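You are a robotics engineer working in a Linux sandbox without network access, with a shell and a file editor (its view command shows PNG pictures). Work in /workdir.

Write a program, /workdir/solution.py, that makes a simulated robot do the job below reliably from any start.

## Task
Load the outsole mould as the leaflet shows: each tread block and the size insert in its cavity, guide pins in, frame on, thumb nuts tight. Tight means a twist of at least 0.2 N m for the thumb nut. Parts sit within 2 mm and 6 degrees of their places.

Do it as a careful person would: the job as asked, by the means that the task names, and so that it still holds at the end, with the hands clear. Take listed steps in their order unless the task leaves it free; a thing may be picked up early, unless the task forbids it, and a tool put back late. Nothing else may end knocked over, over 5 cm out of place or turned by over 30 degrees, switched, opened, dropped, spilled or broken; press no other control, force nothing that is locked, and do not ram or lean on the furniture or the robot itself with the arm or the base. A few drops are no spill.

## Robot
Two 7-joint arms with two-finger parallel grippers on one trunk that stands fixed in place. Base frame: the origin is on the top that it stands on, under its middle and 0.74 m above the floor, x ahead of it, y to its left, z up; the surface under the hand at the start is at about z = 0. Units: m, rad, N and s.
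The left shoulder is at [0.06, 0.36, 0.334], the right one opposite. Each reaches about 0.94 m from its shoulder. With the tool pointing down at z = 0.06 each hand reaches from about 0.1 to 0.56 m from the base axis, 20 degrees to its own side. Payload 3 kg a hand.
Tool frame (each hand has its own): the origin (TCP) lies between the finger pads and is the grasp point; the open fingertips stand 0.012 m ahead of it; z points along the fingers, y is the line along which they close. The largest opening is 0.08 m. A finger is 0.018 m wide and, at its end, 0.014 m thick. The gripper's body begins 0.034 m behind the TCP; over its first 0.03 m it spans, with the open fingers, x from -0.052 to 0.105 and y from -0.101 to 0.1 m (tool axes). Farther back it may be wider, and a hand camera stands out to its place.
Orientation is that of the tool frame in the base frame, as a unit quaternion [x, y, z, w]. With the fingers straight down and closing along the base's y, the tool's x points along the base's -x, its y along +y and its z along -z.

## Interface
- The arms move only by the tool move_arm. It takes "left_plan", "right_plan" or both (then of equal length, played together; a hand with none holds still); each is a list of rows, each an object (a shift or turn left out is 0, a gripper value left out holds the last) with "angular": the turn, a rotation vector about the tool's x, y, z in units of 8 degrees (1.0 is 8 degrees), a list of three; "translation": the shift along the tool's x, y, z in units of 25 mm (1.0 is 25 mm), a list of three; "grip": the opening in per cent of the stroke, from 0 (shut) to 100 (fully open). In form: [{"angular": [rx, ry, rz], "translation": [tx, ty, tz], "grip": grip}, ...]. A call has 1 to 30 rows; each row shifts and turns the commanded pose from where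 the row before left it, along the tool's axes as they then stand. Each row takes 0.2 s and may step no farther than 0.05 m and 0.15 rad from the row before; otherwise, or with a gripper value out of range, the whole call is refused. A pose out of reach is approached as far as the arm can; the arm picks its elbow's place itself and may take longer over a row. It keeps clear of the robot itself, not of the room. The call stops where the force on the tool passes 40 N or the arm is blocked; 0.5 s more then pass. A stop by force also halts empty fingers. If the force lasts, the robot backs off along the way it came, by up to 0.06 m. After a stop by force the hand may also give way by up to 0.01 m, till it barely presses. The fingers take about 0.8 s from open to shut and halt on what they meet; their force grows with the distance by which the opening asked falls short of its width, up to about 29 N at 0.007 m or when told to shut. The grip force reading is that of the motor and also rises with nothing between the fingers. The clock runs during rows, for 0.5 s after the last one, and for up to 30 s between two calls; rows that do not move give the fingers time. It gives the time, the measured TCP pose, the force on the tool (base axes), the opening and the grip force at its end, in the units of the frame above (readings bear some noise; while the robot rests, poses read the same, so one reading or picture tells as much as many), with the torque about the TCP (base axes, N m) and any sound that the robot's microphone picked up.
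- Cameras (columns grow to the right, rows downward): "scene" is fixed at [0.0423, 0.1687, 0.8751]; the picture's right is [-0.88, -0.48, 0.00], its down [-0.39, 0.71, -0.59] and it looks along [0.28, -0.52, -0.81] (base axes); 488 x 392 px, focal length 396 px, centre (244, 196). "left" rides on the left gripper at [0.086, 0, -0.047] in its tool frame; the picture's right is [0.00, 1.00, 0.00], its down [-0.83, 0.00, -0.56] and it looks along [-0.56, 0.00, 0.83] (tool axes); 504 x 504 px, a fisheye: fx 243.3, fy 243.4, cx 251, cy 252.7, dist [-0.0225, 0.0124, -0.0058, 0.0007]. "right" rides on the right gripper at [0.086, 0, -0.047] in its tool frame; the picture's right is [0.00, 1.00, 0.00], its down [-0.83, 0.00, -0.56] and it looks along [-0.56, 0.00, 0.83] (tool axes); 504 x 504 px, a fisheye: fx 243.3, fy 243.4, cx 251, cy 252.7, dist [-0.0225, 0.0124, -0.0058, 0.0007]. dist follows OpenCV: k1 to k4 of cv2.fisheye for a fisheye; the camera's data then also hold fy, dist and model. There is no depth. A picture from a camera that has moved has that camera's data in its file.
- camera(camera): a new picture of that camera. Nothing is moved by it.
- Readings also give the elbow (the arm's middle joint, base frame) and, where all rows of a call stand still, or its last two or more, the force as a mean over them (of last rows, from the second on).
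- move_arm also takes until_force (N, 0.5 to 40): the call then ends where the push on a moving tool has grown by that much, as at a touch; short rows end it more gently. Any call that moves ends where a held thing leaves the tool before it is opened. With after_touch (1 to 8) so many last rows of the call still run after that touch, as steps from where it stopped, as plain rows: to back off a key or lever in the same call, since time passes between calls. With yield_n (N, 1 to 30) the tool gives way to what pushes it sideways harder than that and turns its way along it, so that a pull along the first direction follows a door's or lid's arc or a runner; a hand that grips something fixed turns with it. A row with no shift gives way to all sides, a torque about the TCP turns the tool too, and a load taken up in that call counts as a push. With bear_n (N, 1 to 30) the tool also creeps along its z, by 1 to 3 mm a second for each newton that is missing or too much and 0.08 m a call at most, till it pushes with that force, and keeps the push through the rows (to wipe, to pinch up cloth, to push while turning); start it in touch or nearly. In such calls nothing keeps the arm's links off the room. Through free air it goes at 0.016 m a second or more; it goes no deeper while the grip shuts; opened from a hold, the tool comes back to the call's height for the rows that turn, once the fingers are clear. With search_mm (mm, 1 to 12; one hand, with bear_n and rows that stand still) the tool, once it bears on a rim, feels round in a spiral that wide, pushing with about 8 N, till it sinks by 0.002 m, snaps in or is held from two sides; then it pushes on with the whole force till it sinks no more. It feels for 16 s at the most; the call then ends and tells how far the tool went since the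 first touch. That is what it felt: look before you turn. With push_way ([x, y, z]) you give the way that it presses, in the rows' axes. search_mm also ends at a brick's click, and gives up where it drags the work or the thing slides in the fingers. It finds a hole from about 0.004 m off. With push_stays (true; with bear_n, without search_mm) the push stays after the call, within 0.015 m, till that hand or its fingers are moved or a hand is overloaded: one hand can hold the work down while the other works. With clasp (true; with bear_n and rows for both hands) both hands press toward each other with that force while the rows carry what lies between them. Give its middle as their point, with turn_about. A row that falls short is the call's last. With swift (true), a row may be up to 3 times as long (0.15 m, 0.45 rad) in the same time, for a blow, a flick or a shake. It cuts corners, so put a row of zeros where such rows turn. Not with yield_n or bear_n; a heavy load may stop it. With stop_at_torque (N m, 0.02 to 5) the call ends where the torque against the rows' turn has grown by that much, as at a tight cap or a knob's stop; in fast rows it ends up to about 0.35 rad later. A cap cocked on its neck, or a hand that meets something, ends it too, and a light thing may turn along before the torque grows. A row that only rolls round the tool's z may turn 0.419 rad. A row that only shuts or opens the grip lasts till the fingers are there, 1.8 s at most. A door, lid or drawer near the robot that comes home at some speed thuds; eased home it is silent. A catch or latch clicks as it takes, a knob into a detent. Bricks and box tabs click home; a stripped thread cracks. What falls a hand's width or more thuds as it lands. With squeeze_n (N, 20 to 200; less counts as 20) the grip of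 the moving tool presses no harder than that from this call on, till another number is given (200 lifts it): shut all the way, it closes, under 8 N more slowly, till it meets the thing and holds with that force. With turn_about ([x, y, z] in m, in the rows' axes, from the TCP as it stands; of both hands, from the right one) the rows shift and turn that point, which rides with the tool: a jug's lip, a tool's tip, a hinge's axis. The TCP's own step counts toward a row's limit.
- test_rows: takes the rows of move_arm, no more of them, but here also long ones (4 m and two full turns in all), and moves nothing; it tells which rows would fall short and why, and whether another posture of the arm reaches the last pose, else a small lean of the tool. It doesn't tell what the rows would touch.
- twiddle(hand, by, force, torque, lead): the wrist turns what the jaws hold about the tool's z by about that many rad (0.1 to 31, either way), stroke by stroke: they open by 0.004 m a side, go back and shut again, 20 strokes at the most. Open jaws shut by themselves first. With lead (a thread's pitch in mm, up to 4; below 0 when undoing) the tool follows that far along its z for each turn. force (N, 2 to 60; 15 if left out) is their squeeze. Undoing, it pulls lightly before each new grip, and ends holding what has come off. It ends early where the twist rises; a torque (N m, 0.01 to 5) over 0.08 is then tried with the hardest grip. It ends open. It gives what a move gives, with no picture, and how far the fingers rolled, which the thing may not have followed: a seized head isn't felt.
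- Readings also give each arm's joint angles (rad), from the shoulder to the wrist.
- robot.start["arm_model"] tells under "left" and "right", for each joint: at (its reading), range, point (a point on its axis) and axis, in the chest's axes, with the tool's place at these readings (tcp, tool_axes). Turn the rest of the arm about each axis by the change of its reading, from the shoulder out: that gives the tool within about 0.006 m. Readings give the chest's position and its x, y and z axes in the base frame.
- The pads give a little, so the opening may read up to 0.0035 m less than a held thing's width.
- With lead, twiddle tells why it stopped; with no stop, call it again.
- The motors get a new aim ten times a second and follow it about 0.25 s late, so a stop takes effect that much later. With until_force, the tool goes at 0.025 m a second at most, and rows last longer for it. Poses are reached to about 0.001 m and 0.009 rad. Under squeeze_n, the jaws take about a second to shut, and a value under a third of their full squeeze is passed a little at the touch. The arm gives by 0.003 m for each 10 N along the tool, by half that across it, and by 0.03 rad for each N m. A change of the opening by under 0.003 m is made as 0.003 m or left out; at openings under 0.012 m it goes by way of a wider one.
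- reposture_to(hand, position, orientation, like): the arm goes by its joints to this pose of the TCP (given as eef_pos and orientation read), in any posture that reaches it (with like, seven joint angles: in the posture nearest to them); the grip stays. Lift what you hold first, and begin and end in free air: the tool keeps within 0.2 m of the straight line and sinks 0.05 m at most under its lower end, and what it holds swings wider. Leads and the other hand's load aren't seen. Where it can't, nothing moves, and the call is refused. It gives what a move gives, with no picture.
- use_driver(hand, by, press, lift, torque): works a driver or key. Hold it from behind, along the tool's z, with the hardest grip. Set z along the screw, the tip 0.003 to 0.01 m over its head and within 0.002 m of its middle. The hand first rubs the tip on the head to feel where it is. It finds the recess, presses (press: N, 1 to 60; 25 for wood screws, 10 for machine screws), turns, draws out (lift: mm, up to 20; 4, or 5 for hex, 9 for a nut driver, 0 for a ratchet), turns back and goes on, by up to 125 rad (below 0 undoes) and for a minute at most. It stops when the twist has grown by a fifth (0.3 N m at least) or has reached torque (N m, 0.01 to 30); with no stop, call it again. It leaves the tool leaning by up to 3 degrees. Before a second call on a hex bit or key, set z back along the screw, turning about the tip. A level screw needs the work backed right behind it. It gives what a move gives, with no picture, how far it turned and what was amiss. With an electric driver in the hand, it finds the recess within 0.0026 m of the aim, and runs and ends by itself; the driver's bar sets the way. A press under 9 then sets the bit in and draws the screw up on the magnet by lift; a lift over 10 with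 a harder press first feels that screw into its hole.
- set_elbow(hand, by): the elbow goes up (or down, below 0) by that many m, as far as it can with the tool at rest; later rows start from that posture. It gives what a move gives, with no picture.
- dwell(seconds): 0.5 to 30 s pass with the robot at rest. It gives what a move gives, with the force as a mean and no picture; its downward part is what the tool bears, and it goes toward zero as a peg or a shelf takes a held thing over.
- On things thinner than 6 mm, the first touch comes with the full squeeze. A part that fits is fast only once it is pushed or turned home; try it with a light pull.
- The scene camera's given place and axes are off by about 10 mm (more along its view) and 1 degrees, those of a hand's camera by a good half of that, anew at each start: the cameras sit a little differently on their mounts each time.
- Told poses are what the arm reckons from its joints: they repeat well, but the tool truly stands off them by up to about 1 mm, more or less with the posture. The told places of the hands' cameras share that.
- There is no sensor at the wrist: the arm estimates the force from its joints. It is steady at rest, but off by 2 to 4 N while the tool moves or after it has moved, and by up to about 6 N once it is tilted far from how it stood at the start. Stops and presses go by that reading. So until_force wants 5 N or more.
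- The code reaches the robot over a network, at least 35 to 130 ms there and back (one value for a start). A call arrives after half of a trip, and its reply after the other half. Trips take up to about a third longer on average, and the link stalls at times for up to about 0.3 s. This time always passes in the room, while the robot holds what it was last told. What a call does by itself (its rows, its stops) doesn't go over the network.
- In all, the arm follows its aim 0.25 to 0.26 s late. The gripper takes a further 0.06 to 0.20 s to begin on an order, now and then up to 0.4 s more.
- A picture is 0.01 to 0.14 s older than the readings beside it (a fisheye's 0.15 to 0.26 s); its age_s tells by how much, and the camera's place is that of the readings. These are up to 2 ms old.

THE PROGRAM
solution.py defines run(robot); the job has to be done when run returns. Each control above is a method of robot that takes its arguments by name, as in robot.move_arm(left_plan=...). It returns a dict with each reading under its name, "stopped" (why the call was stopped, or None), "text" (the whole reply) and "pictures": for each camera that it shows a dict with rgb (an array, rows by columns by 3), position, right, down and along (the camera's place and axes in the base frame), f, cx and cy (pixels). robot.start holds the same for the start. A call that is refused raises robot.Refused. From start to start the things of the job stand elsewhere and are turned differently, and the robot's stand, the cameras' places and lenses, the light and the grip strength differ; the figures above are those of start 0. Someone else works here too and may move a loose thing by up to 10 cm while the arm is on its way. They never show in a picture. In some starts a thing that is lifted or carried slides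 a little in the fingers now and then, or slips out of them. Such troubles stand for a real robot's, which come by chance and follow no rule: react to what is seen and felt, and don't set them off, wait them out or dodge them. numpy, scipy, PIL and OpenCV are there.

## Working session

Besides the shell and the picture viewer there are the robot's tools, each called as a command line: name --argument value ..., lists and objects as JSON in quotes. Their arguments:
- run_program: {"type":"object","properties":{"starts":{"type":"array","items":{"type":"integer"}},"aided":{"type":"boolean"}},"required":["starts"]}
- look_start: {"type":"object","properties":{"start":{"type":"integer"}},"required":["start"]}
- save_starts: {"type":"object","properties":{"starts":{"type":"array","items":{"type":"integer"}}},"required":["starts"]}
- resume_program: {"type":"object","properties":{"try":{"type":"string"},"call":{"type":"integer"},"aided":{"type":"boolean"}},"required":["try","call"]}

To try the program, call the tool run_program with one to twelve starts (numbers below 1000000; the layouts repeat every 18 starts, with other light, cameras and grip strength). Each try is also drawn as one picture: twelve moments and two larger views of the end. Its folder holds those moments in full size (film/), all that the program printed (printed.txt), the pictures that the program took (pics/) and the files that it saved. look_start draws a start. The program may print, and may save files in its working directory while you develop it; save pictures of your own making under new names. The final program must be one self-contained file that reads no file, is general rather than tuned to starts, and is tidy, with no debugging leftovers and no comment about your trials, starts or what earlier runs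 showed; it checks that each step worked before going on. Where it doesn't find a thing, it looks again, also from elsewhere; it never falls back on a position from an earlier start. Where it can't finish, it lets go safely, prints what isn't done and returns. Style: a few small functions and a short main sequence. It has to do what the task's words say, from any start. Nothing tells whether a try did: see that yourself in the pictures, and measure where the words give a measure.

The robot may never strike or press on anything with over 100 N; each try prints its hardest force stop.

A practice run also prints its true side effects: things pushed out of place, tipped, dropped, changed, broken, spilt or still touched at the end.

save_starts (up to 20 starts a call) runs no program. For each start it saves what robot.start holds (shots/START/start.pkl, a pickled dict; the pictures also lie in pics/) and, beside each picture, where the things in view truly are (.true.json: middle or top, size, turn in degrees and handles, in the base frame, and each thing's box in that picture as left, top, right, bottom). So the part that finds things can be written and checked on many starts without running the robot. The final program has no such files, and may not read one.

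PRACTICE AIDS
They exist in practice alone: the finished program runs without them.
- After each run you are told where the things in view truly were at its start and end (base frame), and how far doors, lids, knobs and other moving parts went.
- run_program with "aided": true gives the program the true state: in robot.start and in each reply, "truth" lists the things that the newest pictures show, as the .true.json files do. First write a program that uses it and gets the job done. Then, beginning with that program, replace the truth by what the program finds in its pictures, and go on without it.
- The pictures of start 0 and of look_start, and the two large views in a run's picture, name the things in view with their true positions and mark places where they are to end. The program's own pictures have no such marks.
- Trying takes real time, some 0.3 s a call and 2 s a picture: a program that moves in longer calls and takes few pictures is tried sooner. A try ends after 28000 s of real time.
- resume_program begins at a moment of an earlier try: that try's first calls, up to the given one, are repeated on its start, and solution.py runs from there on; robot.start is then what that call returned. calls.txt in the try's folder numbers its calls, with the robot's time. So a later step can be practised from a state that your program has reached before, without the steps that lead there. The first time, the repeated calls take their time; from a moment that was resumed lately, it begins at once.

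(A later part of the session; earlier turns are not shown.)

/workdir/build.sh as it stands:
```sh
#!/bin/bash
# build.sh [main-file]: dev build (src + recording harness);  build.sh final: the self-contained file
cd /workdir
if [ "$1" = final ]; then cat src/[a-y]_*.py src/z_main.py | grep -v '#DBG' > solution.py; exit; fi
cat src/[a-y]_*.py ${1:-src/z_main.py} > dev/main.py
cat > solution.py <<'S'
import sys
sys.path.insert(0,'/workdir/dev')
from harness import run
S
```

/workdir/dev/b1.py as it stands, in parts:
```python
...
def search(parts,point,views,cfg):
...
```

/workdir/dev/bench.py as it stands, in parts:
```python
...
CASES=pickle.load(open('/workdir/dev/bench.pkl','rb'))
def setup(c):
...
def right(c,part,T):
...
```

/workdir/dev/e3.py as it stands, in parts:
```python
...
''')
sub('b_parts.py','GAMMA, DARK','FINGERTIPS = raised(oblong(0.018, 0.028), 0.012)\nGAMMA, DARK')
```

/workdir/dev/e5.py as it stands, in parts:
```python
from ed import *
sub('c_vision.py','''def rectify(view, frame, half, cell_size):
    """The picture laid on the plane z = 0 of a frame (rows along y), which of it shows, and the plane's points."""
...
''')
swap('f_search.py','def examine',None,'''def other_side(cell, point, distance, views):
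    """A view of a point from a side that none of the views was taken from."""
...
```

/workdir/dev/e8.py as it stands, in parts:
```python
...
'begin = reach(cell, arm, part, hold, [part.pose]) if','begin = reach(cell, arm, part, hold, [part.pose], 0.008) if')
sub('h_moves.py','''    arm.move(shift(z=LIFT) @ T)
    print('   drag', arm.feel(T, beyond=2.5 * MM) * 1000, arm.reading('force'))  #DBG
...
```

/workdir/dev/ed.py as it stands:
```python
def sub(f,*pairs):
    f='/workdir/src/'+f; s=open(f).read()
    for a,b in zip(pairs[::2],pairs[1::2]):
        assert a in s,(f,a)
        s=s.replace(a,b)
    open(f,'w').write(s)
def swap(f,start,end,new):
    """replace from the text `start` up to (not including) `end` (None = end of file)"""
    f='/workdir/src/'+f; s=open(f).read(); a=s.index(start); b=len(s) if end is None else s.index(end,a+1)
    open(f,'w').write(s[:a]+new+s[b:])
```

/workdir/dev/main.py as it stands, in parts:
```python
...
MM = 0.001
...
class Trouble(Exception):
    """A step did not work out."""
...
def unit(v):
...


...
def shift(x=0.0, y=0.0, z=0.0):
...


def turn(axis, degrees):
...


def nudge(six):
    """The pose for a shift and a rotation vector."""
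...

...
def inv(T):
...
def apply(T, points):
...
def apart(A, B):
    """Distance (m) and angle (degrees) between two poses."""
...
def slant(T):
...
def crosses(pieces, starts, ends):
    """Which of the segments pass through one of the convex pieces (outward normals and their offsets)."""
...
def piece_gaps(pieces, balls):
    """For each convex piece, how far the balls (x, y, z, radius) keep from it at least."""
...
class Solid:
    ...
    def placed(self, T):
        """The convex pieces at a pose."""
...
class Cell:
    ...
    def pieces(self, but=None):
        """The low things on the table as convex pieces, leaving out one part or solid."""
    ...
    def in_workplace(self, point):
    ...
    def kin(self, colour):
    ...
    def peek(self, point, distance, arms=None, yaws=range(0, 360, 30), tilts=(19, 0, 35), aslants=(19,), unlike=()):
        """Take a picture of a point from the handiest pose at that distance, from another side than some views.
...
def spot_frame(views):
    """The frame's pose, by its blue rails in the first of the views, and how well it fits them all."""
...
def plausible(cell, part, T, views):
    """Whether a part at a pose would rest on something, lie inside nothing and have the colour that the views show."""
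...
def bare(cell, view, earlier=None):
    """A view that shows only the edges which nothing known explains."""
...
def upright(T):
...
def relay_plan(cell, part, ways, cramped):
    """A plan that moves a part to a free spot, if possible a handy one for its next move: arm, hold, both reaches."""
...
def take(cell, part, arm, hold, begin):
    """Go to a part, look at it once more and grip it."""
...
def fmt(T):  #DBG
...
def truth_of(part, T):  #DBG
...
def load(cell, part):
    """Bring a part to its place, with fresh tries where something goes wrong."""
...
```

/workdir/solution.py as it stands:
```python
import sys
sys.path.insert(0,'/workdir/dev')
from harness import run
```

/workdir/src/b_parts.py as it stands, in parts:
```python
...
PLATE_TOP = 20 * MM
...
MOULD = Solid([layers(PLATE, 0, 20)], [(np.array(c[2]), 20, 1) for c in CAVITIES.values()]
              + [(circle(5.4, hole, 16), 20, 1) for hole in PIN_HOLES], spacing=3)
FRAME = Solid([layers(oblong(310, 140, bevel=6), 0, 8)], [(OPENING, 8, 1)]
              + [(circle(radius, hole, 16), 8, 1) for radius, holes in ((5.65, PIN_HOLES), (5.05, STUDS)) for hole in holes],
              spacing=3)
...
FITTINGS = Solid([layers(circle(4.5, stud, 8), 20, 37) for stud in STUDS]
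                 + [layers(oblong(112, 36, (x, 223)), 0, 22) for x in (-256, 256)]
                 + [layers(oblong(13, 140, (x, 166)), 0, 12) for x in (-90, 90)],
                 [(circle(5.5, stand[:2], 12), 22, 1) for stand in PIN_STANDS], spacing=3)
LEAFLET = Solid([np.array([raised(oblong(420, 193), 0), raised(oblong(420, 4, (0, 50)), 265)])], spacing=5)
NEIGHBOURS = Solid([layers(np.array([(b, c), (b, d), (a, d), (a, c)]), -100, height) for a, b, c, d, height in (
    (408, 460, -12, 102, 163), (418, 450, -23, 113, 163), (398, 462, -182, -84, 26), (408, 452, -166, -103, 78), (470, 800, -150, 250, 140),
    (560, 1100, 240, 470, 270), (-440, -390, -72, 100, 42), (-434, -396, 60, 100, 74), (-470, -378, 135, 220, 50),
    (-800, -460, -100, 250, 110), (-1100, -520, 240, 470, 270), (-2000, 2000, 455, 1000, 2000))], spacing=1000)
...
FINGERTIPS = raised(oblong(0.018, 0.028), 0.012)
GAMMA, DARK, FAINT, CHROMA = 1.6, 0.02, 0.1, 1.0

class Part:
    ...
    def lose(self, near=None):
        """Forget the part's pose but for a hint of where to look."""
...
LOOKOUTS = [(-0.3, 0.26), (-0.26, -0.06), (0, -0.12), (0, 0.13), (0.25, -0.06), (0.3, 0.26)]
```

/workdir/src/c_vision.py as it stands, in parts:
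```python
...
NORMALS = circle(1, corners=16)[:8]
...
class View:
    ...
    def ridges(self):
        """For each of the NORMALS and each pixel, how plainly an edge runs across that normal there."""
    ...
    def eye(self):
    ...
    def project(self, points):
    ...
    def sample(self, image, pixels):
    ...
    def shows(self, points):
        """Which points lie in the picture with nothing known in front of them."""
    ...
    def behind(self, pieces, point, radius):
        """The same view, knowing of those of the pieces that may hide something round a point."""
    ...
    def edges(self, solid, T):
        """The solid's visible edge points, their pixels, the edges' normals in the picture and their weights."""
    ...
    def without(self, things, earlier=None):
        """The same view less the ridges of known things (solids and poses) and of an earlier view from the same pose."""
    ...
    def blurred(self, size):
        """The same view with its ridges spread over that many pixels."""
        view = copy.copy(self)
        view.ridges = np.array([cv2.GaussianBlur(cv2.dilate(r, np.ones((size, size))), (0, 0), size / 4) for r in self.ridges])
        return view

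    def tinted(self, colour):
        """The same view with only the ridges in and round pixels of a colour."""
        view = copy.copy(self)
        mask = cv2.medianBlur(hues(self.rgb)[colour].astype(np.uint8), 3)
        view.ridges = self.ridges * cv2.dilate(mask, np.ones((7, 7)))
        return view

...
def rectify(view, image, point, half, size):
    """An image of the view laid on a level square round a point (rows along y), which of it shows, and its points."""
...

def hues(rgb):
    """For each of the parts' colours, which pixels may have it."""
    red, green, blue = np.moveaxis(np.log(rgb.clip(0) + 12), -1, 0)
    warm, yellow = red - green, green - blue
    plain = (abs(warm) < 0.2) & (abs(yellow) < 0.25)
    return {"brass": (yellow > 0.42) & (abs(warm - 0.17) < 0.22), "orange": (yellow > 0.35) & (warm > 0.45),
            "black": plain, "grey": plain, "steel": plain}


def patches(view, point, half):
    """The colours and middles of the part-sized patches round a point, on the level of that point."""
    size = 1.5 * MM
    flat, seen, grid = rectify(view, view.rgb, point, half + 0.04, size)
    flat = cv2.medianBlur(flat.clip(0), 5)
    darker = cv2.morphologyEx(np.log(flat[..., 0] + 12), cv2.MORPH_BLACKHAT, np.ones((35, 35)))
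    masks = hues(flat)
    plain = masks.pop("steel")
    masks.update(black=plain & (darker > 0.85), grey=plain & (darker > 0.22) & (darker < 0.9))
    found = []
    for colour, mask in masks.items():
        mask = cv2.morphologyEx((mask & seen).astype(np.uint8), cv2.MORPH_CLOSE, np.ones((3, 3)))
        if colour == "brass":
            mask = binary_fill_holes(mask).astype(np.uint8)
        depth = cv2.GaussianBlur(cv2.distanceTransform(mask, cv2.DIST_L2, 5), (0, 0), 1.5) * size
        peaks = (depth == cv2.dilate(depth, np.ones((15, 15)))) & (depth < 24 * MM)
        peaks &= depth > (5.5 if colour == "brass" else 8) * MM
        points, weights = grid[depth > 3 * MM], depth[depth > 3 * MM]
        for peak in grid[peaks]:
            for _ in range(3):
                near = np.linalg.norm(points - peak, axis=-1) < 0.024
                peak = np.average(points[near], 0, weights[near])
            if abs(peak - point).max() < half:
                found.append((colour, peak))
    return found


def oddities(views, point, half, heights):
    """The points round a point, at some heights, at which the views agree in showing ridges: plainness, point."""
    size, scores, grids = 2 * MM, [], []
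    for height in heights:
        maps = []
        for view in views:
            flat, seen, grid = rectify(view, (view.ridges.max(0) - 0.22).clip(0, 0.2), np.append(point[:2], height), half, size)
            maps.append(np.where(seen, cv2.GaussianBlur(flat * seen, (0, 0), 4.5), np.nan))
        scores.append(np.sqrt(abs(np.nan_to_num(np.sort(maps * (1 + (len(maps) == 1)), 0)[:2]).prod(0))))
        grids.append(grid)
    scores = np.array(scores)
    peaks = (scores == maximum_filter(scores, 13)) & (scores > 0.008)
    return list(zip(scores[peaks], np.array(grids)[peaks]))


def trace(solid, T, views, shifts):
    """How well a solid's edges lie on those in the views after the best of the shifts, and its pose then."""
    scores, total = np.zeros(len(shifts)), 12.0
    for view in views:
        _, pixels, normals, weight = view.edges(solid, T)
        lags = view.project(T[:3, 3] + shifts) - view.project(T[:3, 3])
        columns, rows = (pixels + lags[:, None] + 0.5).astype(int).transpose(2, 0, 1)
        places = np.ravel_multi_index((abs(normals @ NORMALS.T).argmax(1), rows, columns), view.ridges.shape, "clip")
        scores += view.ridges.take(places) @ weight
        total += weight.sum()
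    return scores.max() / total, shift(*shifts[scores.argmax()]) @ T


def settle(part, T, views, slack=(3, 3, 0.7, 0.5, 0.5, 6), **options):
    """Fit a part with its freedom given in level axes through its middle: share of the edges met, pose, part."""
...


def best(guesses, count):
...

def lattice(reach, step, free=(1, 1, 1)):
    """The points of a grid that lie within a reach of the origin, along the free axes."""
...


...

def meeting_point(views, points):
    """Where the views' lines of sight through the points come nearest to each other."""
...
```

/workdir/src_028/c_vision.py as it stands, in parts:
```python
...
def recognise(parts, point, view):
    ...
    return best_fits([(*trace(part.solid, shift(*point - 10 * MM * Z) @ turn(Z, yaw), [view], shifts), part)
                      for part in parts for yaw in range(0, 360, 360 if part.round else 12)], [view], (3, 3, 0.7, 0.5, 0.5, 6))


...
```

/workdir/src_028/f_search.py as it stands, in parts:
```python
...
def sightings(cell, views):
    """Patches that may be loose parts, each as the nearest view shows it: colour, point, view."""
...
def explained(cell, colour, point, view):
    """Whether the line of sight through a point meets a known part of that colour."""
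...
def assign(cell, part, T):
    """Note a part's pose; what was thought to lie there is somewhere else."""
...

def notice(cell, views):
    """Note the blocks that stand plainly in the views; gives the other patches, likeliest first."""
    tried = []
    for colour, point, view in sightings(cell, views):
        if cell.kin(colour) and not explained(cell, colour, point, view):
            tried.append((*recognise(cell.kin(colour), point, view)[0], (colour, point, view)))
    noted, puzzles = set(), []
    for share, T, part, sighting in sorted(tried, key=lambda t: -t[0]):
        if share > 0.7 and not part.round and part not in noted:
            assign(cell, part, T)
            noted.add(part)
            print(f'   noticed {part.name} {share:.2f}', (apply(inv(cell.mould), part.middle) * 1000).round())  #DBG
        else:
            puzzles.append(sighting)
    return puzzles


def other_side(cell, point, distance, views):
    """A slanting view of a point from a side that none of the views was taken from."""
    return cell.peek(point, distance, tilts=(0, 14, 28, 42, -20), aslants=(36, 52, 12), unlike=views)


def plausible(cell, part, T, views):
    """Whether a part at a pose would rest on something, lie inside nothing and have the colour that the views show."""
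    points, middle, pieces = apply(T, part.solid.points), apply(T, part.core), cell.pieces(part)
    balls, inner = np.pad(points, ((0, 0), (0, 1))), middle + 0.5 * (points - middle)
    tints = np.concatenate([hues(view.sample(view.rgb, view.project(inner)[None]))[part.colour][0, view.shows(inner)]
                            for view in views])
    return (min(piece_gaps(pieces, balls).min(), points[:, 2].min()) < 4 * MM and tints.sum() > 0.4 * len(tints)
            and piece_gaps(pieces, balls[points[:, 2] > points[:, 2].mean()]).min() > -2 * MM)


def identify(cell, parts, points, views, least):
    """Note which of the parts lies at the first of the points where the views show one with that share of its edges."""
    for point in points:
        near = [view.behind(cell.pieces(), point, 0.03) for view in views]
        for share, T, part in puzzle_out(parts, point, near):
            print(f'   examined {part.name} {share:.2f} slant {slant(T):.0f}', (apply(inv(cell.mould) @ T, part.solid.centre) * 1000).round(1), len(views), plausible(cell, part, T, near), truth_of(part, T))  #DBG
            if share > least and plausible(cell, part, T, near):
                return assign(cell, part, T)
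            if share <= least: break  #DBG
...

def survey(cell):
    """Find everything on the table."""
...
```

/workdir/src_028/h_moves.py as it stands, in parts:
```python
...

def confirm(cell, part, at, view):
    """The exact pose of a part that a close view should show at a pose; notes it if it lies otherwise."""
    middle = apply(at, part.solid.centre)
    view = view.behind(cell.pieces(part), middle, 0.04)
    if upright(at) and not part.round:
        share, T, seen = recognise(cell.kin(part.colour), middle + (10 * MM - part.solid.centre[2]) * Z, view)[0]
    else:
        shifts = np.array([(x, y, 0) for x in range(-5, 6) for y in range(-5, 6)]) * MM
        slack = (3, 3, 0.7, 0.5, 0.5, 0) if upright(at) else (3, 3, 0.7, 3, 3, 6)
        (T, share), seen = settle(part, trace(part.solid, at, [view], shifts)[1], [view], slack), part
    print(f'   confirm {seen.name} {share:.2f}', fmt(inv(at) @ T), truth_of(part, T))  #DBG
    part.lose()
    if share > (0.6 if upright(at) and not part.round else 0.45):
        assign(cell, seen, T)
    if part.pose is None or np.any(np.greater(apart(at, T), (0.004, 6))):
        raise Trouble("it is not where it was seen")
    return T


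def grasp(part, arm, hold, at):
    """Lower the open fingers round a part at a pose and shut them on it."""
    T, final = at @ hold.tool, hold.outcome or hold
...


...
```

```bash
paste /tmp/o1 /tmp/o2
```

```text
(0, 0.22, 0.1, 4.5, 0) [50 53] [62 67] [71 75]	(0, 0.22, 0.1, 4.5, 0) [49 52] [62 69] [69 75]
(0, 0.22, 0.1, 4.5, 1) [52 54] [62 66] [70 75]	(0, 0.22, 0.1, 4.5, 1) [49 51] [62 68] [70 77]
(0, 0.22, 0.1, 8, 0) [56 60] [60 65] [65 71]	(0, 0.22, 0.1, 8, 0) [60 63] [62 66] [67 72]
(0, 0.22, 0.1, 8, 1) [56 65] [60 69] [66 76]	(0, 0.22, 0.1, 8, 1) [58 65] [61 68] [66 75]
(0, 0.22, 0.1, 11, 0) [49 53] [52 58] [61 69]	(0, 0.22, 0.1, 11, 0) [53 58] [54 61] [62 69]
(0, 0.22, 0.1, 11, 1) [48 54] [49 56] [59 67]	(0, 0.22, 0.1, 11, 1) [50 55] [53 58] [59 67]
(0, 0.15, 0.1, 4.5, 0) [52 52] [64 67] [70 76]	(0, 0.15, 0.1, 4.5, 0) [48 51] [62 68] [70 76]
(0, 0.15, 0.1, 4.5, 1) [50 51] [64 68] [70 76]	(0, 0.15, 0.1, 4.5, 1) [53 54] [64 70] [70 77]
(0, 0.15, 0.1, 8, 0) [53 57] [59 65] [68 73]	(0, 0.15, 0.1, 8, 0) [56 62] [59 66] [70 76]
(0, 0.15, 0.1, 8, 1) [58 65] [59 66] [69 76]	(0, 0.15, 0.1, 8, 1) [59 66] [61 69] [70 79]
(0, 0.15, 0.1, 11, 0) [46 50] [56 60] [67 71]	(0, 0.15, 0.1, 11, 0) [47 53] [56 62] [65 70]
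(0, 0.15, 0.1, 11, 1) [49 51] [52 56] [64 68]	(0, 0.15, 0.1, 11, 1) [50 53] [51 55] [62 67]
(1, 0.22, 0.1, 4.5, 0) [52 54] [64 68] [73 76]	(1, 0.22, 0.1, 4.5, 0) [53 56] [65 70] [73 77]
(1, 0.22, 0.1, 4.5, 1) [53 55] [64 68] [70 76]	(1, 0.22, 0.1, 4.5, 1) [51 52] [64 70] [71 78]
(1, 0.22, 0.1, 8, 0) [60 64] [63 67] [68 74]	(1, 0.22, 0.1, 8, 0) [64 67] [66 69] [69 73]
(1, 0.22, 0.1, 8, 1) [60 64] [65 69] [71 76]	(1, 0.22, 0.1, 8, 1) [61 67] [64 70] [69 76]
(1, 0.22, 0.1, 11, 0) [54 58] [55 60] [65 71]	(1, 0.22, 0.1, 11, 0) [53 58] [55 61] [64 70]
(1, 0.22, 0.1, 11, 1) [52 59] [54 62] [62 71]	(1, 0.22, 0.1, 11, 1) [51 58] [54 63] [60 69]
(1, 0.15, 0.1, 4.5, 0) [53 54] [65 69] [70 78]	(1, 0.15, 0.1, 4.5, 0) [52 55] [64 68] [72 77]
(1, 0.15, 0.1, 4.5, 1) [52 53] [64 70] [70 79]	(1, 0.15, 0.1, 4.5, 1) [55 56] [66 73] [71 79]
(1, 0.15, 0.1, 8, 0) [58 63] [62 69] [70 76]	(1, 0.15, 0.1, 8, 0) [59 67] [61 69] [70 77]
(1, 0.15, 0.1, 8, 1) [63 67] [64 69] [71 77]	(1, 0.15, 0.1, 8, 1) [62 67] [64 69] [70 76]
(1, 0.15, 0.1, 11, 0) [52 57] [57 62] [65 71]	(1, 0.15, 0.1, 11, 0) [54 59] [57 62] [66 72]
(1, 0.15, 0.1, 11, 1) [51 58] [54 63] [64 74]	(1, 0.15, 0.1, 11, 1) [53 58] [55 62] [65 73]
```

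```bash
cd /workdir/dev && python - <<'E'
from ed import *
swap('c_vision.py','def trace(','def settle(','''def trace(part, poses, views, shifts, keep, stride=1):
    """Those of the poses at which a part's edges lie best on the views' ridges, each after its best shift: score, pose, part."""
    middle, guesses = apply(poses[0], part.solid.centre), []
    lags = [np.unique((view.project(middle + shifts) - view.project(middle)).round().astype(int) @ [1, view.rgb.shape[1]],
                      return_inverse=True) for view in views]
    for T in poses:
        scores, total = 0, 12.0 / stride
        for view, (lag, which) in zip(views, lags):
            _, pixels, normals, weight = (values[::stride] for values in view.edges(part.solid, T))
            places = np.ravel_multi_index((abs(normals @ NORMALS.T).argmax(1), *pixels.round().astype(int).T[::-1]), view.ridges.shape)
            scores += (weight.astype(np.float32) @ view.ridges.take(places[:, None] + lag, mode="clip"))[which]
            total += weight.sum()
        guesses.append((scores.max() / total, shift(*shifts[scores.argmax()]) @ T, part))
    return best(guesses, keep)


''')
swap('c_vision.py','def lattice(','def meeting_point','''def lattice(step, *reaches):
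    """The points of a grid within the ellipsoid of those reaches."""
    points = np.array(list(itertools.product(*(np.arange(-reach, reach + 1e-9, step) for reach in reaches))))
    return points[np.linalg.norm(points / np.maximum(reaches, 1e-9), axis=1) < 1.45]


def recognise(parts, point, view):
    """The part standing flat that best explains the patch at a point: share of the edges met, pose, part."""
    guesses = [guess for part in parts for guess in trace(
        part, [shift(*point - 10 * MM * Z) @ turn(Z, yaw) @ side for side in part.sides for yaw in range(0, 360, 12)],
        [view], lattice(2, 6, 6, 0) * MM, 8)]
    return best([settle(part, T, [view]) for _, T, part in best(guesses, 8)], 1)[0]


def attitudes(part, point):
    """Poses in which a part may have come to lie near a point; a pin stands or lies level on something."""
    centred = shift(*-part.solid.centre)
    if part.colour == "steel":
        return [shift(*point[:2], z * MM) for z in (0, 4, 20)] + [
            shift(*point[:2], z * MM) @ turn(Z, yaw) @ turn(Y, 90) @ centred for z in (5, 25, 29) for yaw in range(0, 180, 10)]
    return [shift(*point) @ turn(Z, way) @ turn(Y, lean) @ turn(Z, yaw) @ centred for lean in range(0, 181, 18)
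            for way in np.linspace(0, 360, int(20 * np.sin(np.radians(lean))) + 1, endpoint=False)
            for yaw in range(0, 360, 360 if part.round else 20)]


def puzzle_out(part, point, views):
    """The poses that best fit a part lying anyhow near a point, from coarse to fine: share, pose, part."""
    free = np.array([1, 1, 0, 0, 0, 1] if part.colour == "steel" else [1] * 6)
    guesses = trace(part, attitudes(part, point), [view.blurred(5) for view in views], lattice(3.5, *free[:3] * (28, 28, 14)) * MM, 40, 3)
    poses = [shift(*middle) @ nudge([0, 0, 0, *wobble]) @ shift(*-middle) @ T for _, T, _ in guesses
             for middle in [apply(T, part.solid.centre)] for wobble in np.radians(lattice(8, *free[3:] * 8))]
    guesses = trace(part, poses, [view.blurred(3) for view in views], lattice(1.5, *free[:3] * 4.5) * MM, 12, 2)
    return [settle(part, T, views, free * (3, 3, 3, 10, 10, 10), reaches=(5, 4, 2.5, 1.5)) for _, T, _ in guesses]


''')
E
cd .. && ./build.sh && cd dev && cat > b5.py <<'E'
from bench import *
import sys
main.CHROMA=float(sys.argv[1]); ids=eval(sys.argv[2]); tint=int(sys.argv[3]); ok=0; t0=time.time(); S=[];W=[]
for i in ids:
    c=CASES[i]; cell,part,views=setup(c); rng=np.random.default_rng(i)
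    point=c['centre']*[1,1,0]+np.append(unit(rng.normal(size=2))*20*MM,0.02)
    views=[bare(cell,v) for v in views]
    if tint: views=[v.tinted(part.colour) for v in views]
    res=[]
    for _,T,_ in puzzle_out(part,point,views):
        near=[v.behind(cell.pieces(),apply(T,part.solid.centre),0.03) for v in views]
        f=settle(part,T,near,(1,1,1,2,2,2) if part.colour!='steel' else (1,1,0,0,0,2),reaches=(1.5,))
        if plausible(cell,part,f[1],near): res.append(f)
    s,T,_=best(res+[(0,np.eye(4),0)],1)[0]; r=right(c,part,T); ok+=r[0]; wrong=max([f[0] for f in res if not right(c,part,f[1])[0]],default=0)
    if r[0]: S.append(s); W.append(wrong)
    if not r[0] or s<0.55 and 'pin' not in c['name'] or wrong>s-0.05: print('%d%s%s%.2f/%.2f'%(i,c['name'][:9],'+' if r[0] else '-(%.0f,%.0f)'%r[1:],s,wrong),end='  ',flush=True)
print('\nchroma',main.CHROMA,'ok',ok,'of',len(ids),'mean %.3f'%np.mean(S),'%.1f s each'%((time.time()-t0)/len(ids)))
E
export OMP_NUM_THREADS=1; python -m cProfile -s tottime b5.py 2 "[0,12]" 1 | head -24 | cut -c1-140
```

```text
chroma 2.0 ok 2 of 2 mean 0.620 18.4 s each
         9846934 function calls (9830013 primitive calls) in 37.703 seconds

   Ordered by: internal time

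   ncalls  tottime  percall  cumtime  percall filename:lineno(function)
    58914    9.841    0.000   20.704    0.000 main.py:110(crosses)
   943355    8.481    0.000    8.481    0.000 {method 'reduce' of 'numpy.ufunc' objects}
        4    2.637    0.659   34.040    8.510 main.py:488(trace)
    19140    2.594    0.000    2.594    0.000 {method 'take' of 'numpy.ndarray' objects}
   932792    1.795    0.000    1.795    0.000 _methods.py:98(_clip)
    69090    1.683    0.000    3.052    0.000 main.py:321(project)
    19614    1.668    0.000    6.706    0.000 main.py:168(edges)
    69090    0.715    0.000    1.106    0.000 _polynomial_impl.py:711(polyval)
    19614    0.554    0.000   28.862    0.001 main.py:348(edges)
    19686    0.511    0.000   18.509    0.001 main.py:332(shows)
    88854    0.496    0.000    0.496    0.000 main.py:66(apply)
   105500    0.444    0.000    0.444    0.000 {built-in method numpy._core._multiarray_umath.c_einsum}
   932754    0.424    0.000    2.218    0.000 {method 'clip' of 'numpy.ndarray' objects}
    23438    0.394    0.000    0.776    0.000 _linalg.py:557(inv)
    55553    0.307    0.000    0.797    0.000 main.py:29(unit)
   105500    0.258    0.000    0.848    0.000 main.py:25(dot)
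   444499    0.209    0.000    4.457    0.000 {method 'max' of 'numpy.ndarray' objects}
```

```bash
cd /workdir/dev && python - <<'E'
from ed import *
sub('c_vision.py','''        """The same view with its ridges spread over that many pixels."""
        view = copy.copy(self)
''','''        """The same view with its ridges spread over that many pixels and nothing known to hide them."""
        view = copy.copy(self)
        view.screens = []
''')
E
cd .. && ./build.sh && cd dev; export OMP_NUM_THREADS=1; (timeout 1500 python b5.py 2 "range(80)" 0 > /tmp/o1 2>&1 &); timeout 575 python b5.py 2 "range(80)" 1 > /tmp/o2 2>&1 ; sleep 3; cat /tmp/o1; echo; cat /tmp/o2
```

```text
1heel guid-(5,0)0.48/0.48  14heel guid-(4,0)0.49/0.49  25heel guid-(5,0)0.40/0.40  26heel guid-(3,0)0.41/0.41  31near ball-(502,47)0.00/0.00  32near ball-(502,47)0.00/0.00  37heel guid-(3,13)0.46/0.46  38heel guid-(2,13)0.48/0.48  40size inse-(2,173)0.55/0.55  67far thumb+0.52/0.47  68far thumb+0.55/0.47  
1heel guid-(5,0)0.50/0.50  14heel guid-(4,0)0.48/0.48  25heel guid-(5,0)0.40/0.40  26heel guid-(3,0)0.41/0.41  31near ball-(502,47)0.00/0.00  32near ball-(502,47)0.00/0.00  37heel guid-(3,13)0.46/0.46  38heel guid-(2,13)0.48/0.48  40size inse+0.55/0.55  67far thumb+0.52/0.47  
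chroma 2.0 ok 72 of 80 mean 0.679 5.3 s each
```

```bash
cd /workdir/dev && python - <<'E'
from ed import *
swap('c_vision.py','def oddities(','def trace(','''def oddities(view, half):
    """The points on the table below a view round which it shows many ridges: plainness, point."""
    flat, seen, grid = rectify(view, (view.ridges.max(0) - 0.22).clip(0, 0.1), np.append(view.eye[:2], 12 * MM), half, 2 * MM)
    scores = cv2.GaussianBlur(flat * seen, (0, 0), 6)
    peaks = seen & (scores == maximum_filter(scores, 17)) & (scores > 0.004)
    return list(zip(scores[peaks], grid[peaks]))


''')
s=open('/workdir/src/c_vision.py').read(); s=s[:s.index('\n\ndef meeting_point')]; open('/workdir/src/c_vision.py','w').write(s)
sub('b_parts.py','0.1, 1.0','0.1, 2.0')
swap('f_search.py','def notice(','def survey(','''def notice(cell, views):
    """Note the blocks that stand plainly on the table in the views; gives the other patches, likeliest first."""
    tried = []
    for colour, point, view in sightings(cell, views):
        blocks = [part for part in cell.kin(colour) if not part.round]
        if cell.kin(colour) and not explained(cell, colour, point, view):
            plain = blocks and not crosses(cell.pieces(), point[None], view.eye)[0]
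            tried.append((*(recognise(blocks, point, view) if plain else (0.6, None, None)), (colour, point, view)))
    noted, puzzles = set(), []
    for share, T, part, sighting in best(tried, None):
        if share > 0.7 and part not in noted:
            assign(cell, part, T)
            noted.add(part)
            print(f'   noticed {part.name} {share:.2f}', (apply(inv(cell.mould), part.middle) * 1000).round(), truth_of(part, T))  #DBG
        else:
            puzzles.append(sighting)
    return puzzles


def all_round(cell, point, distance):
    """Slanting views of a point from three sides."""
    views = []
    for _ in range(3):
        views += filter(None, [cell.peek(point, distance, tilts=(0, 14, 28, 42, -20), aslants=(36, 52, 12), unlike=views)])
    return views


def bare(cell, view, earlier=None):
    """A view that shows only the edges which nothing known explains."""
    known = [(MOULD, cell.mould), (MOULD, shift(z=-6 * MM) @ cell.mould), (FITTINGS, cell.mould)]
    known += [(part.solid, part.pose) for part in cell.parts if part.pose is not None]
    known += [(FRAME, shift(z=-8 * MM) @ cell.frame.pose)] if cell.frame.pose is not None else []
    return view.without(known, earlier)


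def appraise(cell, part, T, views):
    """How well a part at a pose fits the views; less if it would float or lie inside something, or has the wrong colour."""
    points, middle, pieces = apply(T, part.solid.points), apply(T, part.core), cell.pieces(part)
    views = [view.behind(pieces, middle, 0.04) for view in views]
    share, T, _ = settle(part, T, views, freedom(part), reaches=(1.5,))
    balls, inner = np.pad(points, ((0, 0), (0, 1))), middle + 0.5 * (points - middle)
    tints = np.concatenate([hues(view.sample(view.rgb, view.project(inner)[None]))[part.colour][0, view.shows(inner)]
                            for view in views])
    floats = min(piece_gaps(pieces, balls).min(), points[:, 2].min()) > 4 * MM
    sunk = piece_gaps(pieces, balls[points[:, 2] > points[:, 2].mean()]).min() < -2 * MM or points[:, 2].min() < -3 * MM
    return share - 0.15 * (floats or sunk) - (tints.sum() <= 0.4 * len(tints)), T, part


def identify(cell, parts, point, views):
    """Note which of the parts, all of one colour, the views show near a point."""
    views = [bare(cell, view).tinted(parts[0].colour) for view in views]
    fits = [appraise(cell, part, T, views) for part in parts for _, T, _ in puzzle_out(part, point, views)]
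    share, T, part = best(fits, 1)[0]
    print(f'   examined {part.name} {share:.2f} slant {slant(T):.0f}', (apply(inv(cell.mould) @ T, part.solid.centre) * 1000).round(1), len(views), truth_of(part, T), 'call', REC.n)  #DBG
    if share > (0.35 if part in cell.pins else 0.48):
        assign(cell, part, T)


def examine(cell, parts, point):
    """Look closely from several sides for one of the parts near a point."""
    point = np.append(point[:2], PLATE_TOP)
    views = all_round(cell, point, 0.16)
    if views[1:]:
        identify(cell, parts, point, views)


def on_top(cell, point, view):
    """A point near the table, or where the line of sight to it meets what lies on the mould or frame."""
    hidden = crosses(cell.pieces(), point[None], view.eye)[0]
    return point + hidden * (view.eye - point) * 0.014 / (view.eye[2] - point[2])


def clear_up(cell, puzzles, wanted):
    """Examine the patches that may be one of the wanted parts."""
    for colour, point, view in puzzles:
        lost = [part for part in cell.kin(colour) if part.pose is None]
        if set(lost) & set(wanted) and not explained(cell, colour, point, view):
            examine(cell, lost, on_top(cell, point, view))


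def glance(cell, part, point):
    """Look for a part round a point."""
    if part is cell.frame:
        views = all_round(cell, point * [1, 1, 0], 0.22)
        T, share = max([spot_frame(views[i:] + views[:i]) for i in range(len(views))] + [(None, 0.5)], key=lambda f: f[1])
        print('   frame', round(share, 2), T is not None and (fmt(inv(cell.mould) @ T), truth_of(part, T)))  #DBG
        part.pose = T
    elif part in cell.pins:
        examine(cell, [part], point)
    else:
        clear_up(cell, notice(cell, filter(None, [cell.peek(point * [1, 1, 0], 0.25)])), [part])


def odd_spots(cell, part, pairs, compare):
    """Where views show edges of a part's colour that nothing known explains, nor their earlier views if compared."""
    spots, points = [], []
    for view, earlier in pairs:
        view = bare(cell, view, earlier if compare else None).tinted(part.colour)
        view.screens = view.screens + LEAFLET.placed(cell.leaflet) + NEIGHBOURS.placed(cell.mould)
        spots += [(plainness, on_top(cell, point, view)) for plainness, point in oddities(view, 0.8 * view.eye[2])]
    for _, point in best(spots, None):
        if cell.in_workplace(point) and all(np.linalg.norm(point - other) > 0.03 for other in points):
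            points.append(point)
    print('   spots', [(apply(inv(cell.mould), p)[:2] * 1000).round().astype(int).tolist() for p in points[:6]], 'call', REC.n)  #DBG
    return points


def hunt(cell, part):
    """Look over the whole table again: first at what is new since the survey, then at all that is unexplained."""
    pairs = []
    for earlier in cell.overview:
        with contextlib.suppress(Trouble):
            pairs.append((earlier.again(), earlier))
    puzzles = notice(cell, [view for view, _ in pairs])
    for compare in (True, False):
        for point in odd_spots(cell, part, pairs, compare)[:4] if part.pose is None else ():
            if part.pose is None:
                examine(cell, [part], point)
        clear_up(cell, puzzles * compare, [part])


def find(cell, part):
    """Make sure of where a part is: look round where it was last, then all over the table, then from elsewhere."""
    if part.pose is None and part.last is not None:
        glance(cell, part, part.last)
    if part.pose is None and part is not cell.frame:
        hunt(cell, part)
    for u, v in LOOKOUTS:
        if part.pose is None:
            glance(cell, part, apply(cell.mould, np.array([u, v, 0])))
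    if part.pose is None:
        part.stuck, part.last = part.last is None, None
        raise Trouble("it is not to be seen")


''')
sub('c_vision.py','''def puzzle_out(part, point, views):
    """The poses that best fit a part lying anyhow near a point, from coarse to fine: share, pose, part."""
    free = np.array([1, 1, 0, 0, 0, 1] if part.colour == "steel" else [1] * 6)
''','''def freedom(part):
    """In which of the six ways a part's pose may differ from its attitudes."""
    return np.array([1, 1, 0, 0, 0, 1] if part.colour == "steel" else [1] * 6)


def puzzle_out(part, point, views):
    """The poses that best fit a part lying anyhow near a point, from coarse to fine: share, pose, part."""
    free = freedom(part)
''')
E
cd .. && ./build.sh && cd dev && cat > b7.py <<'E'
from bench import *
import sys,io,contextlib
mode=sys.argv[1]; ids=eval(sys.argv[2]); ok=0; t0=time.time()
for i in ids:
    c=CASES[i]; cell,part,views=setup(c); rng=np.random.default_rng(i)
    point=c['centre']*[1,1,0]+np.append(unit(rng.normal(size=2))*20*MM,0.02)
    def run(part):
        part.pose=None; part.done=False; f=io.StringIO()
        with contextlib.redirect_stdout(f): identify(cell,[part],point,views)
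        return float(re.search(r' (-?\d\.\d\d) slant',f.getvalue())[1])
    import re
    s=run(part); r=right(c,part,part.pose) if part.pose is not None else (False,0,0); ok+=r[0]
    if mode=='pos':
        if not r[0] or s<0.55 and 'pin' not in c['name']: print('%d%s%s%.2f'%(i,c['name'][:9],'+' if r[0] else '-(%.0f,%.0f)'%r[1:],s),end='  ',flush=True)
    else:
        near=lambda p: any(np.linalg.norm(np.array(t['centre'])-c['centre'])<0.07 and np.linalg.norm(np.array(t['centre'])-p.middle)<0.02 for v in c['views'] for t in v['truth']) if p.middle is not None else False
        out=[]
        for name in ('toe guide pin','near front block','near thumb nut'):
            p=next(q for q in cell.parts if q.name==name); old=p.pose
            if not near(p): out.append('%.2f'%max(run(p),0)); p.pose=old
            else: out.append('--')
        print(i,'/'.join(out),end='  ',flush=True)
print('\nok',ok,'of',len(ids),'%.1f s each'%((time.time()-t0)/len(ids)))
E
export OMP_NUM_THREADS=1; (timeout 575 python b7.py neg "range(1,80,2)" > /tmp/o1 2>&1 &); timeout 575 python b7.py pos "range(80)" > /tmp/o2 2>&1 ; sleep 3; cat /tmp/o1; echo; cat /tmp/o2
```

```text
1 0.47/0.47/0.00  3 0.32/0.38/0.17  5 0.22/0.28/0.35  7 0.27/0.34/0.31  9 0.22/0.00/--  11 0.07/0.10/0.00  13 0.26/0.20/0.00  15 0.36/0.00/--  17 0.67/0.46/0.33  19 0.04/0.08/0.00  21 0.36/0.43/0.00  23 0.21/0.22/0.24  25 0.18/0.25/0.00  27 0.14/0.25/0.00  29 0.21/0.27/0.00  31 0.44/0.26/0.00  33 0.50/0.55/0.00  35 0.00/0.04/0.00  37 0.24/0.26/0.00  39 0.30/0.22/0.00  41 0.06/0.12/0.19  43 0.02/0.02/0.13  45 0.38/0.35/0.00  47 0.24/0.32/0.00  49 0.34/0.33/0.00  51 0.38/0.44/0.16  
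1heel guid-(5,0)0.50  14heel guid-(4,0)0.48  25heel guid-(5,0)0.40  26heel guid-(3,0)0.41  37heel guid-(3,13)0.46  38heel guid-(2,13)0.48  67far thumb+0.52  
ok 74 of 80 5.1 s each
```

```bash
cd /workdir/dev && python - <<'E'
from ed import *
swap('c_vision.py','def hues(','def patches(','''def hues(rgb):
    """For each of the parts' colours, which pixels may have it; steel shows by its glints."""
    red, green, blue = np.moveaxis(np.log(rgb.clip(0) + 12), -1, 0)
    warm, yellow = red - green, green - blue
    plain = (abs(warm) < 0.2) & (abs(yellow) < 0.25)
    glints = plain & (cv2.morphologyEx(cv2.GaussianBlur(green, (0, 0), 1), cv2.MORPH_TOPHAT, np.ones((9, 9))) > GLINT)
    return {"brass": (yellow > 0.42) & (abs(warm - 0.17) < 0.22), "orange": (yellow > 0.35) & (warm > 0.45),
            "black": plain, "grey": plain, "steel": maximum_filter(glints, 9)}


''')
sub('b_parts.py','CHROMA = 1.6, 0.02, 0.1, 2.0','CHROMA, GLINT = 1.6, 0.02, 0.1, 2.0, 0.2')
sub('c_vision.py','''    masks = hues(flat)
    plain = masks.pop("steel")
    masks.update(black=plain & (darker > 0.85), grey=plain & (darker > 0.22) & (darker < 0.9))
''','''    masks = hues(flat)
    masks.update(black=masks["black"] & (darker > 0.85), grey=masks["grey"] & (darker > 0.22) & (darker < 0.9))
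    del masks["steel"]
''','''        """The same view with only the ridges in and round pixels of a colour."""
        view = copy.copy(self)
        mask = cv2.medianBlur(hues(self.rgb)[colour].astype(np.uint8), 3)
        view.ridges = self.ridges * cv2.dilate(mask, np.ones((7, 7)))
''','''        """The same view with only the ridges in and round its `tint`, the pixels of a colour."""
        view = copy.copy(self)
        view.tint = cv2.medianBlur(hues(self.rgb)[colour].astype(np.uint8), 3)
        view.ridges = self.ridges * cv2.dilate(view.tint, np.ones((7, 7)))
''')
sub('f_search.py','''    tints = np.concatenate([hues(view.sample(view.rgb, view.project(inner)[None]))[part.colour][0, view.shows(inner)]
                            for view in views])
''','''    tints = np.concatenate([view.sample(view.tint, view.project(inner)[None])[0, view.shows(inner)] for view in views])
''','''    points, middle, pieces = apply(T, part.solid.points), apply(T, part.core), cell.pieces(part)
''','''    points, middle, pieces = apply(T, part.solid.points), apply(T, part.solid.centre if part.round else part.core), cell.pieces(part)
''','''    return share - 0.15''','''    cell.tints=tints.mean()  #DBG
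    return share - 0.15''')
E
cd .. && ./build.sh && cd dev && cat > b8.py <<'E'
from bench import *
import sys,io,contextlib,re
main.GLINT=float(sys.argv[1])
for i,c in enumerate(CASES):
    pos='pin' in c['name']
    if not pos and i%2==0: continue
    cell,part,views=setup(c); rng=np.random.default_rng(i)
    point=c['centre']*[1,1,0]+np.append(unit(rng.normal(size=2))*20*MM,0.02)
    if not pos: part=cell.pins[1]; part.pose=None
    vs=[bare(cell,v).tinted('steel') for v in views]; fs=[]
    for _,T,_ in puzzle_out(part,point,vs):
        f=appraise(cell,part,T,vs); fs.append((*f,cell.tints))
    s,T,_,t=best(fs,1)[0]
    if pos: print('P%d %.2f t%.1f d%.0f'%(i,s,t,right(c,part,T)[1]),end=' | ')
    elif s>0.25: print('n%d %.2f t%.1f'%(i,s,t),end=' | ')
print()
E
export OMP_NUM_THREADS=1; (timeout 575 python b8.py 0.12 > /tmp/o1 2>&1 &); timeout 575 python b8.py 0.22 > /tmp/o2 2>&1 ; sleep 5; cat /tmp/o1; echo; cat /tmp/o2
```

```text
/workdir/dev/main.py:1177: RuntimeWarning: Mean of empty slice.
  cell.tints=tints.mean()  #DBG
numpy/_core/_methods.py:144: RuntimeWarning: invalid value encountered in scalar divide
  ret = ret.dtype.type(ret / rcount)
P1 0.48 t0.9 d5 | n3 0.44 t0.4 | P14 0.49 t1.0 d4 | P15 0.67 t1.0 d1 | n17 0.69 t1.0 | n19 0.37 t0.4 | n21 0.28 t0.7 | P25 0.40 t0.6 d5 | P26 0.44 t0.9 d1 | P27 0.56 t0.8 d0 | P28 0.55 t1.0 d1 | n31 0.55 t0.5 | n33 0.59 t0.7 | n35 0.47 t0.4 | P37 0.46 t1.0 d3 | P38 0.48 t1.0 d2 | P39 0.55 t0.9 d1 | n45 0.50 t0.6 | n47 0.51 t0.7 | n49 0.33 t0.7 | n51 0.38 t0.6 | n53 0.37 t0.4 | P54 0.63 t0.9 d0 | P55 0.53 t1.0 d0 | P56 0.53 t1.0 d0 | P57 0.54 t0.9 d1 | P58 0.53 t1.0 d0 | P69 0.56 t1.0 d1 | P70 0.63 t1.0 d0 | P78 0.60 t0.9 d1 | P79 0.52 t1.0 d1 | 

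/workdir/dev/main.py:1177: RuntimeWarning: Mean of empty slice.
  cell.tints=tints.mean()  #DBG
numpy/_core/_methods.py:144: RuntimeWarning: invalid value encountered in scalar divide
  ret = ret.dtype.type(ret / rcount)
P1 0.48 t0.9 d5 | n3 0.44 t0.4 | P14 0.49 t0.8 d4 | P15 0.67 t0.8 d1 | n17 0.67 t0.8 | n21 0.28 t0.7 | P25 0.40 t0.5 d5 | P26 0.39 t0.9 d1 | P27 0.56 t0.6 d0 | P28 0.55 t1.0 d1 | n33 0.56 t0.4 | P37 0.46 t1.0 d3 | P38 0.48 t1.0 d2 | P39 0.54 t0.8 d1 | n45 0.50 t0.4 | n49 0.30 t1.0 | n51 0.38 t0.5 | P54 0.64 t0.9 d0 | P55 0.53 t1.0 d0 | P56 0.53 t0.9 d0 | P57 0.54 t0.7 d1 | P58 0.54 t0.9 d0 | P69 0.56 t1.0 d1 | P70 0.63 t1.0 d0 | P78 0.60 t0.8 d1 | P79 0.50 t0.8 d1 | 
```

```bash
cd /workdir/dev && python - <<'E'
from ed import *
sub('b_parts.py','2.0, 0.2','2.0, 0.12')
sub('f_search.py','''    cell.tints=tints.mean()  #DBG
    return share - 0.15 * (floats or sunk) - (tints.sum() <= 0.4 * len(tints)), T, part
''','''    tinted = tints.sum() / max(len(tints), 1) / (0.9 if part in cell.pins else 0.55)
    return share * min(tinted, 1) ** 2 - 0.15 * (floats or sunk), T, part
''','(0.35 if part in cell.pins else 0.48)','(0.37 if part in cell.pins else 0.48)',
'''        T, share = max([spot_frame(views[i:] + views[:i]) for i in range(len(views))] + [(None, 0.5)], key=lambda f: f[1])
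''','''        T, share = max([spot_frame(views[i:] + views[:i]) for i in range(len(views))] + [(part.pose, 0.5)], key=lambda f: f[1])
''','''    if part.pose is None and part.last is not None:
        glance(cell, part, part.last)
''','''    if part.pose is None and part.last is not None:
        if cell.frame.pose is not None and not cell.frame.done and np.linalg.norm(part.last - cell.frame.middle) < 0.18:
            glance(cell, cell.frame, cell.frame.middle)
        glance(cell, part, part.last)
''','''        blocks = [part for part in cell.kin(colour) if not part.round]
        if cell.kin(colour) and not explained(cell, colour, point, view):
            plain = blocks and not crosses(cell.pieces(), point[None], view.eye)[0]
            tried.append((*(recognise(blocks, point, view) if plain else (0.6, None, None)), (colour, point, view)))
    noted, puzzles = set(), []
    for share, T, part, sighting in best(tried, None):
        if share > 0.7 and part not in noted:
''','''        if cell.kin(colour) and not explained(cell, colour, point, view):
            tried.append((*recognise(cell.kin(colour), point, view), (colour, point, view)))
    noted, puzzles, pieces = set(), [], cell.pieces()
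    for share, T, part, sighting in best(tried, None):
        _, point, view = sighting
        if share > 0.7 and not part.round and part not in noted and not crosses(pieces, point[None], view.eye)[0]:
''')
sub('c_vision.py','for yaw in range(0, 360, 12)],','for yaw in range(0, 360, 360 if part.round else 12)],')
swap('h_moves.py','def confirm(','def grasp(','''def confirm(cell, part, at, view):
    """The exact pose of a part that a close view should show at a pose; notes it if it lies otherwise."""
    middle = apply(at, part.solid.centre)
    view = view.behind(cell.pieces(part), middle, 0.04)
    flat = slant(at) < 3 and not part.round
    if flat:
        share, T, seen = recognise(cell.kin(part.colour), middle + (10 * MM - part.solid.centre[2]) * Z, view)
    else:
        _, T, _ = trace(part, [at], [view], lattice(1, 5, 5, 0) * MM, 1)[0]
        share, T, seen = settle(part, T, [view], (3, 3, 0.5, 0.5, 0.5, 0 if part.round and upright(at) else 3))
    print(f'   confirm {seen.name} {share:.2f}', fmt(inv(at) @ T), truth_of(part, T))  #DBG
    part.lose()
    there = seen is part and share > 0.35 and np.all(np.less(apart(at, T), (0.0045, 6)))
    if there or flat and share > 0.7:
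        assign(cell, seen, T)
    if not there:
        raise Trouble("it is not where it was seen")
    return T


''')
E
cd .. && ./build.sh && cd dev && cat > b9.py <<'E'
from bench import *
import sys,io,contextlib,re
out={}
for i in eval(sys.argv[1]):
    c=CASES[i]; cell,part,views=setup(c); rng=np.random.default_rng(i)
    point=c['centre']*[1,1,0]+np.append(unit(rng.normal(size=2))*20*MM,0.02)
    fr=[t for v in c['views'] for t in v['truth'] if 'frame' in t['name']]
    if fr and fr[0]['tilt']<2 and cell.frame.pose is not None:
        T=shift(*fr[0]['centre'])@turn(Z,fr[0]['yaw'])@shift(z=-.004)
        if apart(T,cell.frame.pose)[0]>.003: cell.frame.pose=T; print('[frame %d]'%i,end='')
    f=io.StringIO()
    with contextlib.redirect_stdout(f): identify(cell,[part],point,views)
    s=float(re.search(r' (-?\d\.\d\d) slant',f.getvalue())[1]); r=right(c,part,part.pose) if part.pose is not None else (False,0,0)
    out[i]=(part.pose,cell.frame.pose)
    if not r[0] or s<0.55 and 'pin' not in c['name']: print('%d%s%s%.2f'%(i,c['name'][:9],'+' if r[0] else '-(%.0f,%.0f)'%r[1:],s),end='  ',flush=True)
pickle.dump(out,open('/workdir/dev/b9_%d.pkl'%(i%2),'wb'))
E
export OMP_NUM_THREADS=1; (timeout 575 python b9.py "range(0,80,2)" > /tmp/o1 2>&1 &); timeout 575 python b9.py "range(1,80,2)" > /tmp/o2 2>&1 ; sleep 15; cat /tmp/o1; echo; cat /tmp/o2
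```

```text
14heel guid-(4,0)0.49  [frame 36][frame 38]38heel guid-(2,13)0.48  71 0.34/0.24/0.29  
1heel guid-(5,0)0.48  25heel guid-(0,0)0.35  [frame 35][frame 37]37heel guid-(3,13)0.46  [frame 39]67far thumb+0.52  
```

```bash
cd /workdir/dev && pkill -f b7.py; cat > b10.py <<'E'
from bench import *
import sys
POSES={**pickle.load(open('b9_0.pkl','rb')),**pickle.load(open('b9_1.pkl','rb'))}
def prep(i):
    c=CASES[i]; cell,part,views=setup(c); part.pose,cell.frame.pose=POSES[i]
    for a in cell.arms: cell.readings[a.name+'_joint angles']=a.rest
    return c,cell,part
UNI=[i for i in range(80) if POSES[i][0] is not None and (i==0 or POSES[i-1][0] is None or np.linalg.norm(CASES[i]['centre']-CASES[i-1]['centre'])>.002) and i not in (16,17,67,68)]
if __name__=='__main__':
  for i in UNI[int(sys.argv[1])::2] if len(sys.argv)<3 else eval(sys.argv[2])[int(sys.argv[1])::2]:
    c,cell,part=prep(i); t=time.time()
    plan=relay_plan(cell,part,(),False); cr=''
    if not plan: plan=relay_plan(cell,part,(),True); cr='c'
    print(i,c['name'][:7],(('%s%.0f>%.0f'%(cr,slant(plan[2].at),slant(plan[3].at))) if plan else 'NONE %s'%(apply(inv(cell.mould),part.middle)*1000).round()),'%.0fs'%(time.time()-t),end=' | ',flush=True)
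E
export OMP_NUM_THREADS=1; (timeout 575 python b10.py 0 > /tmp/p1 2>&1 &); timeout 575 python b10.py 1 > /tmp/p2 2>&1 ; sleep 20; cat /tmp/p1; echo; cat /tmp/p2
```

```text
0 near br 135>73 1s | 2 far thu NONE [-63. 177.  13.] 1s | 4 far thu 90>61 1s | 6 far thu 91>9 0s | 9 size in 179>104 1s | 12 far fro 152>80 1s | 18 size in 87>39 0s | 20 far bre 90>62 1s | 23 toe blo NONE [-170.  103.   13.] 1s | 27 heel gu 90>0 0s | 30 far bre 91>46 0s | 33 far fro 89>14 0s | 37 heel gu 90>0 0s | 40 size in NONE [53. 22. 22.] 1s | 43 size in 90>30 0s | 46 far bre 131>71 0s | 49 near ba 62>0 0s | 53 toe blo 18>0 0s | 55 heel gu 90>90 1s | 59 far thu NONE [28. 94. 13.] 1s | 63 toe blo 57>25 1s | 69 heel gu 90>0 0s | 72 size in 90>15 0s | 74 near ba NONE [179. 190.  10.] 1s | 77 far fro 88>13 0s | 
1 heel gu NONE [135.  33.  29.] 1s | 3 far thu 87>14 0s | 5 far thu 65>5 0s | 7 far thu NONE [-108.  174.   13.] 1s | 11 near ba 125>50 1s | 14 heel gu 90>0 0s | 19 far bre 90>52 1s | 21 near br NONE [-52. 152.  10.] 1s | 26 heel gu 90>90 1s | 29 far bre 125>73 1s | 31 near ba 47>21 0s | 35 near br 133>58 1s | 39 heel gu 90>90 1s | 41 size in 179>104 1s | 44 far bre 179>107 1s | 47 near br NONE [ 44. 137.  15.] 1s | 51 far fro 22>11 1s | 54 heel gu 90>90 1s | 57 heel gu 90>0 0s | 61 far bre 177>100 6s | 65 toe blo NONE [ 65. 166.  13.] 1s | 71 size in 90>90 1s | 73 near br 133>48 0s | 76 far fro 179>96 1s | 78 heel gu 90>90 1s | 
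```

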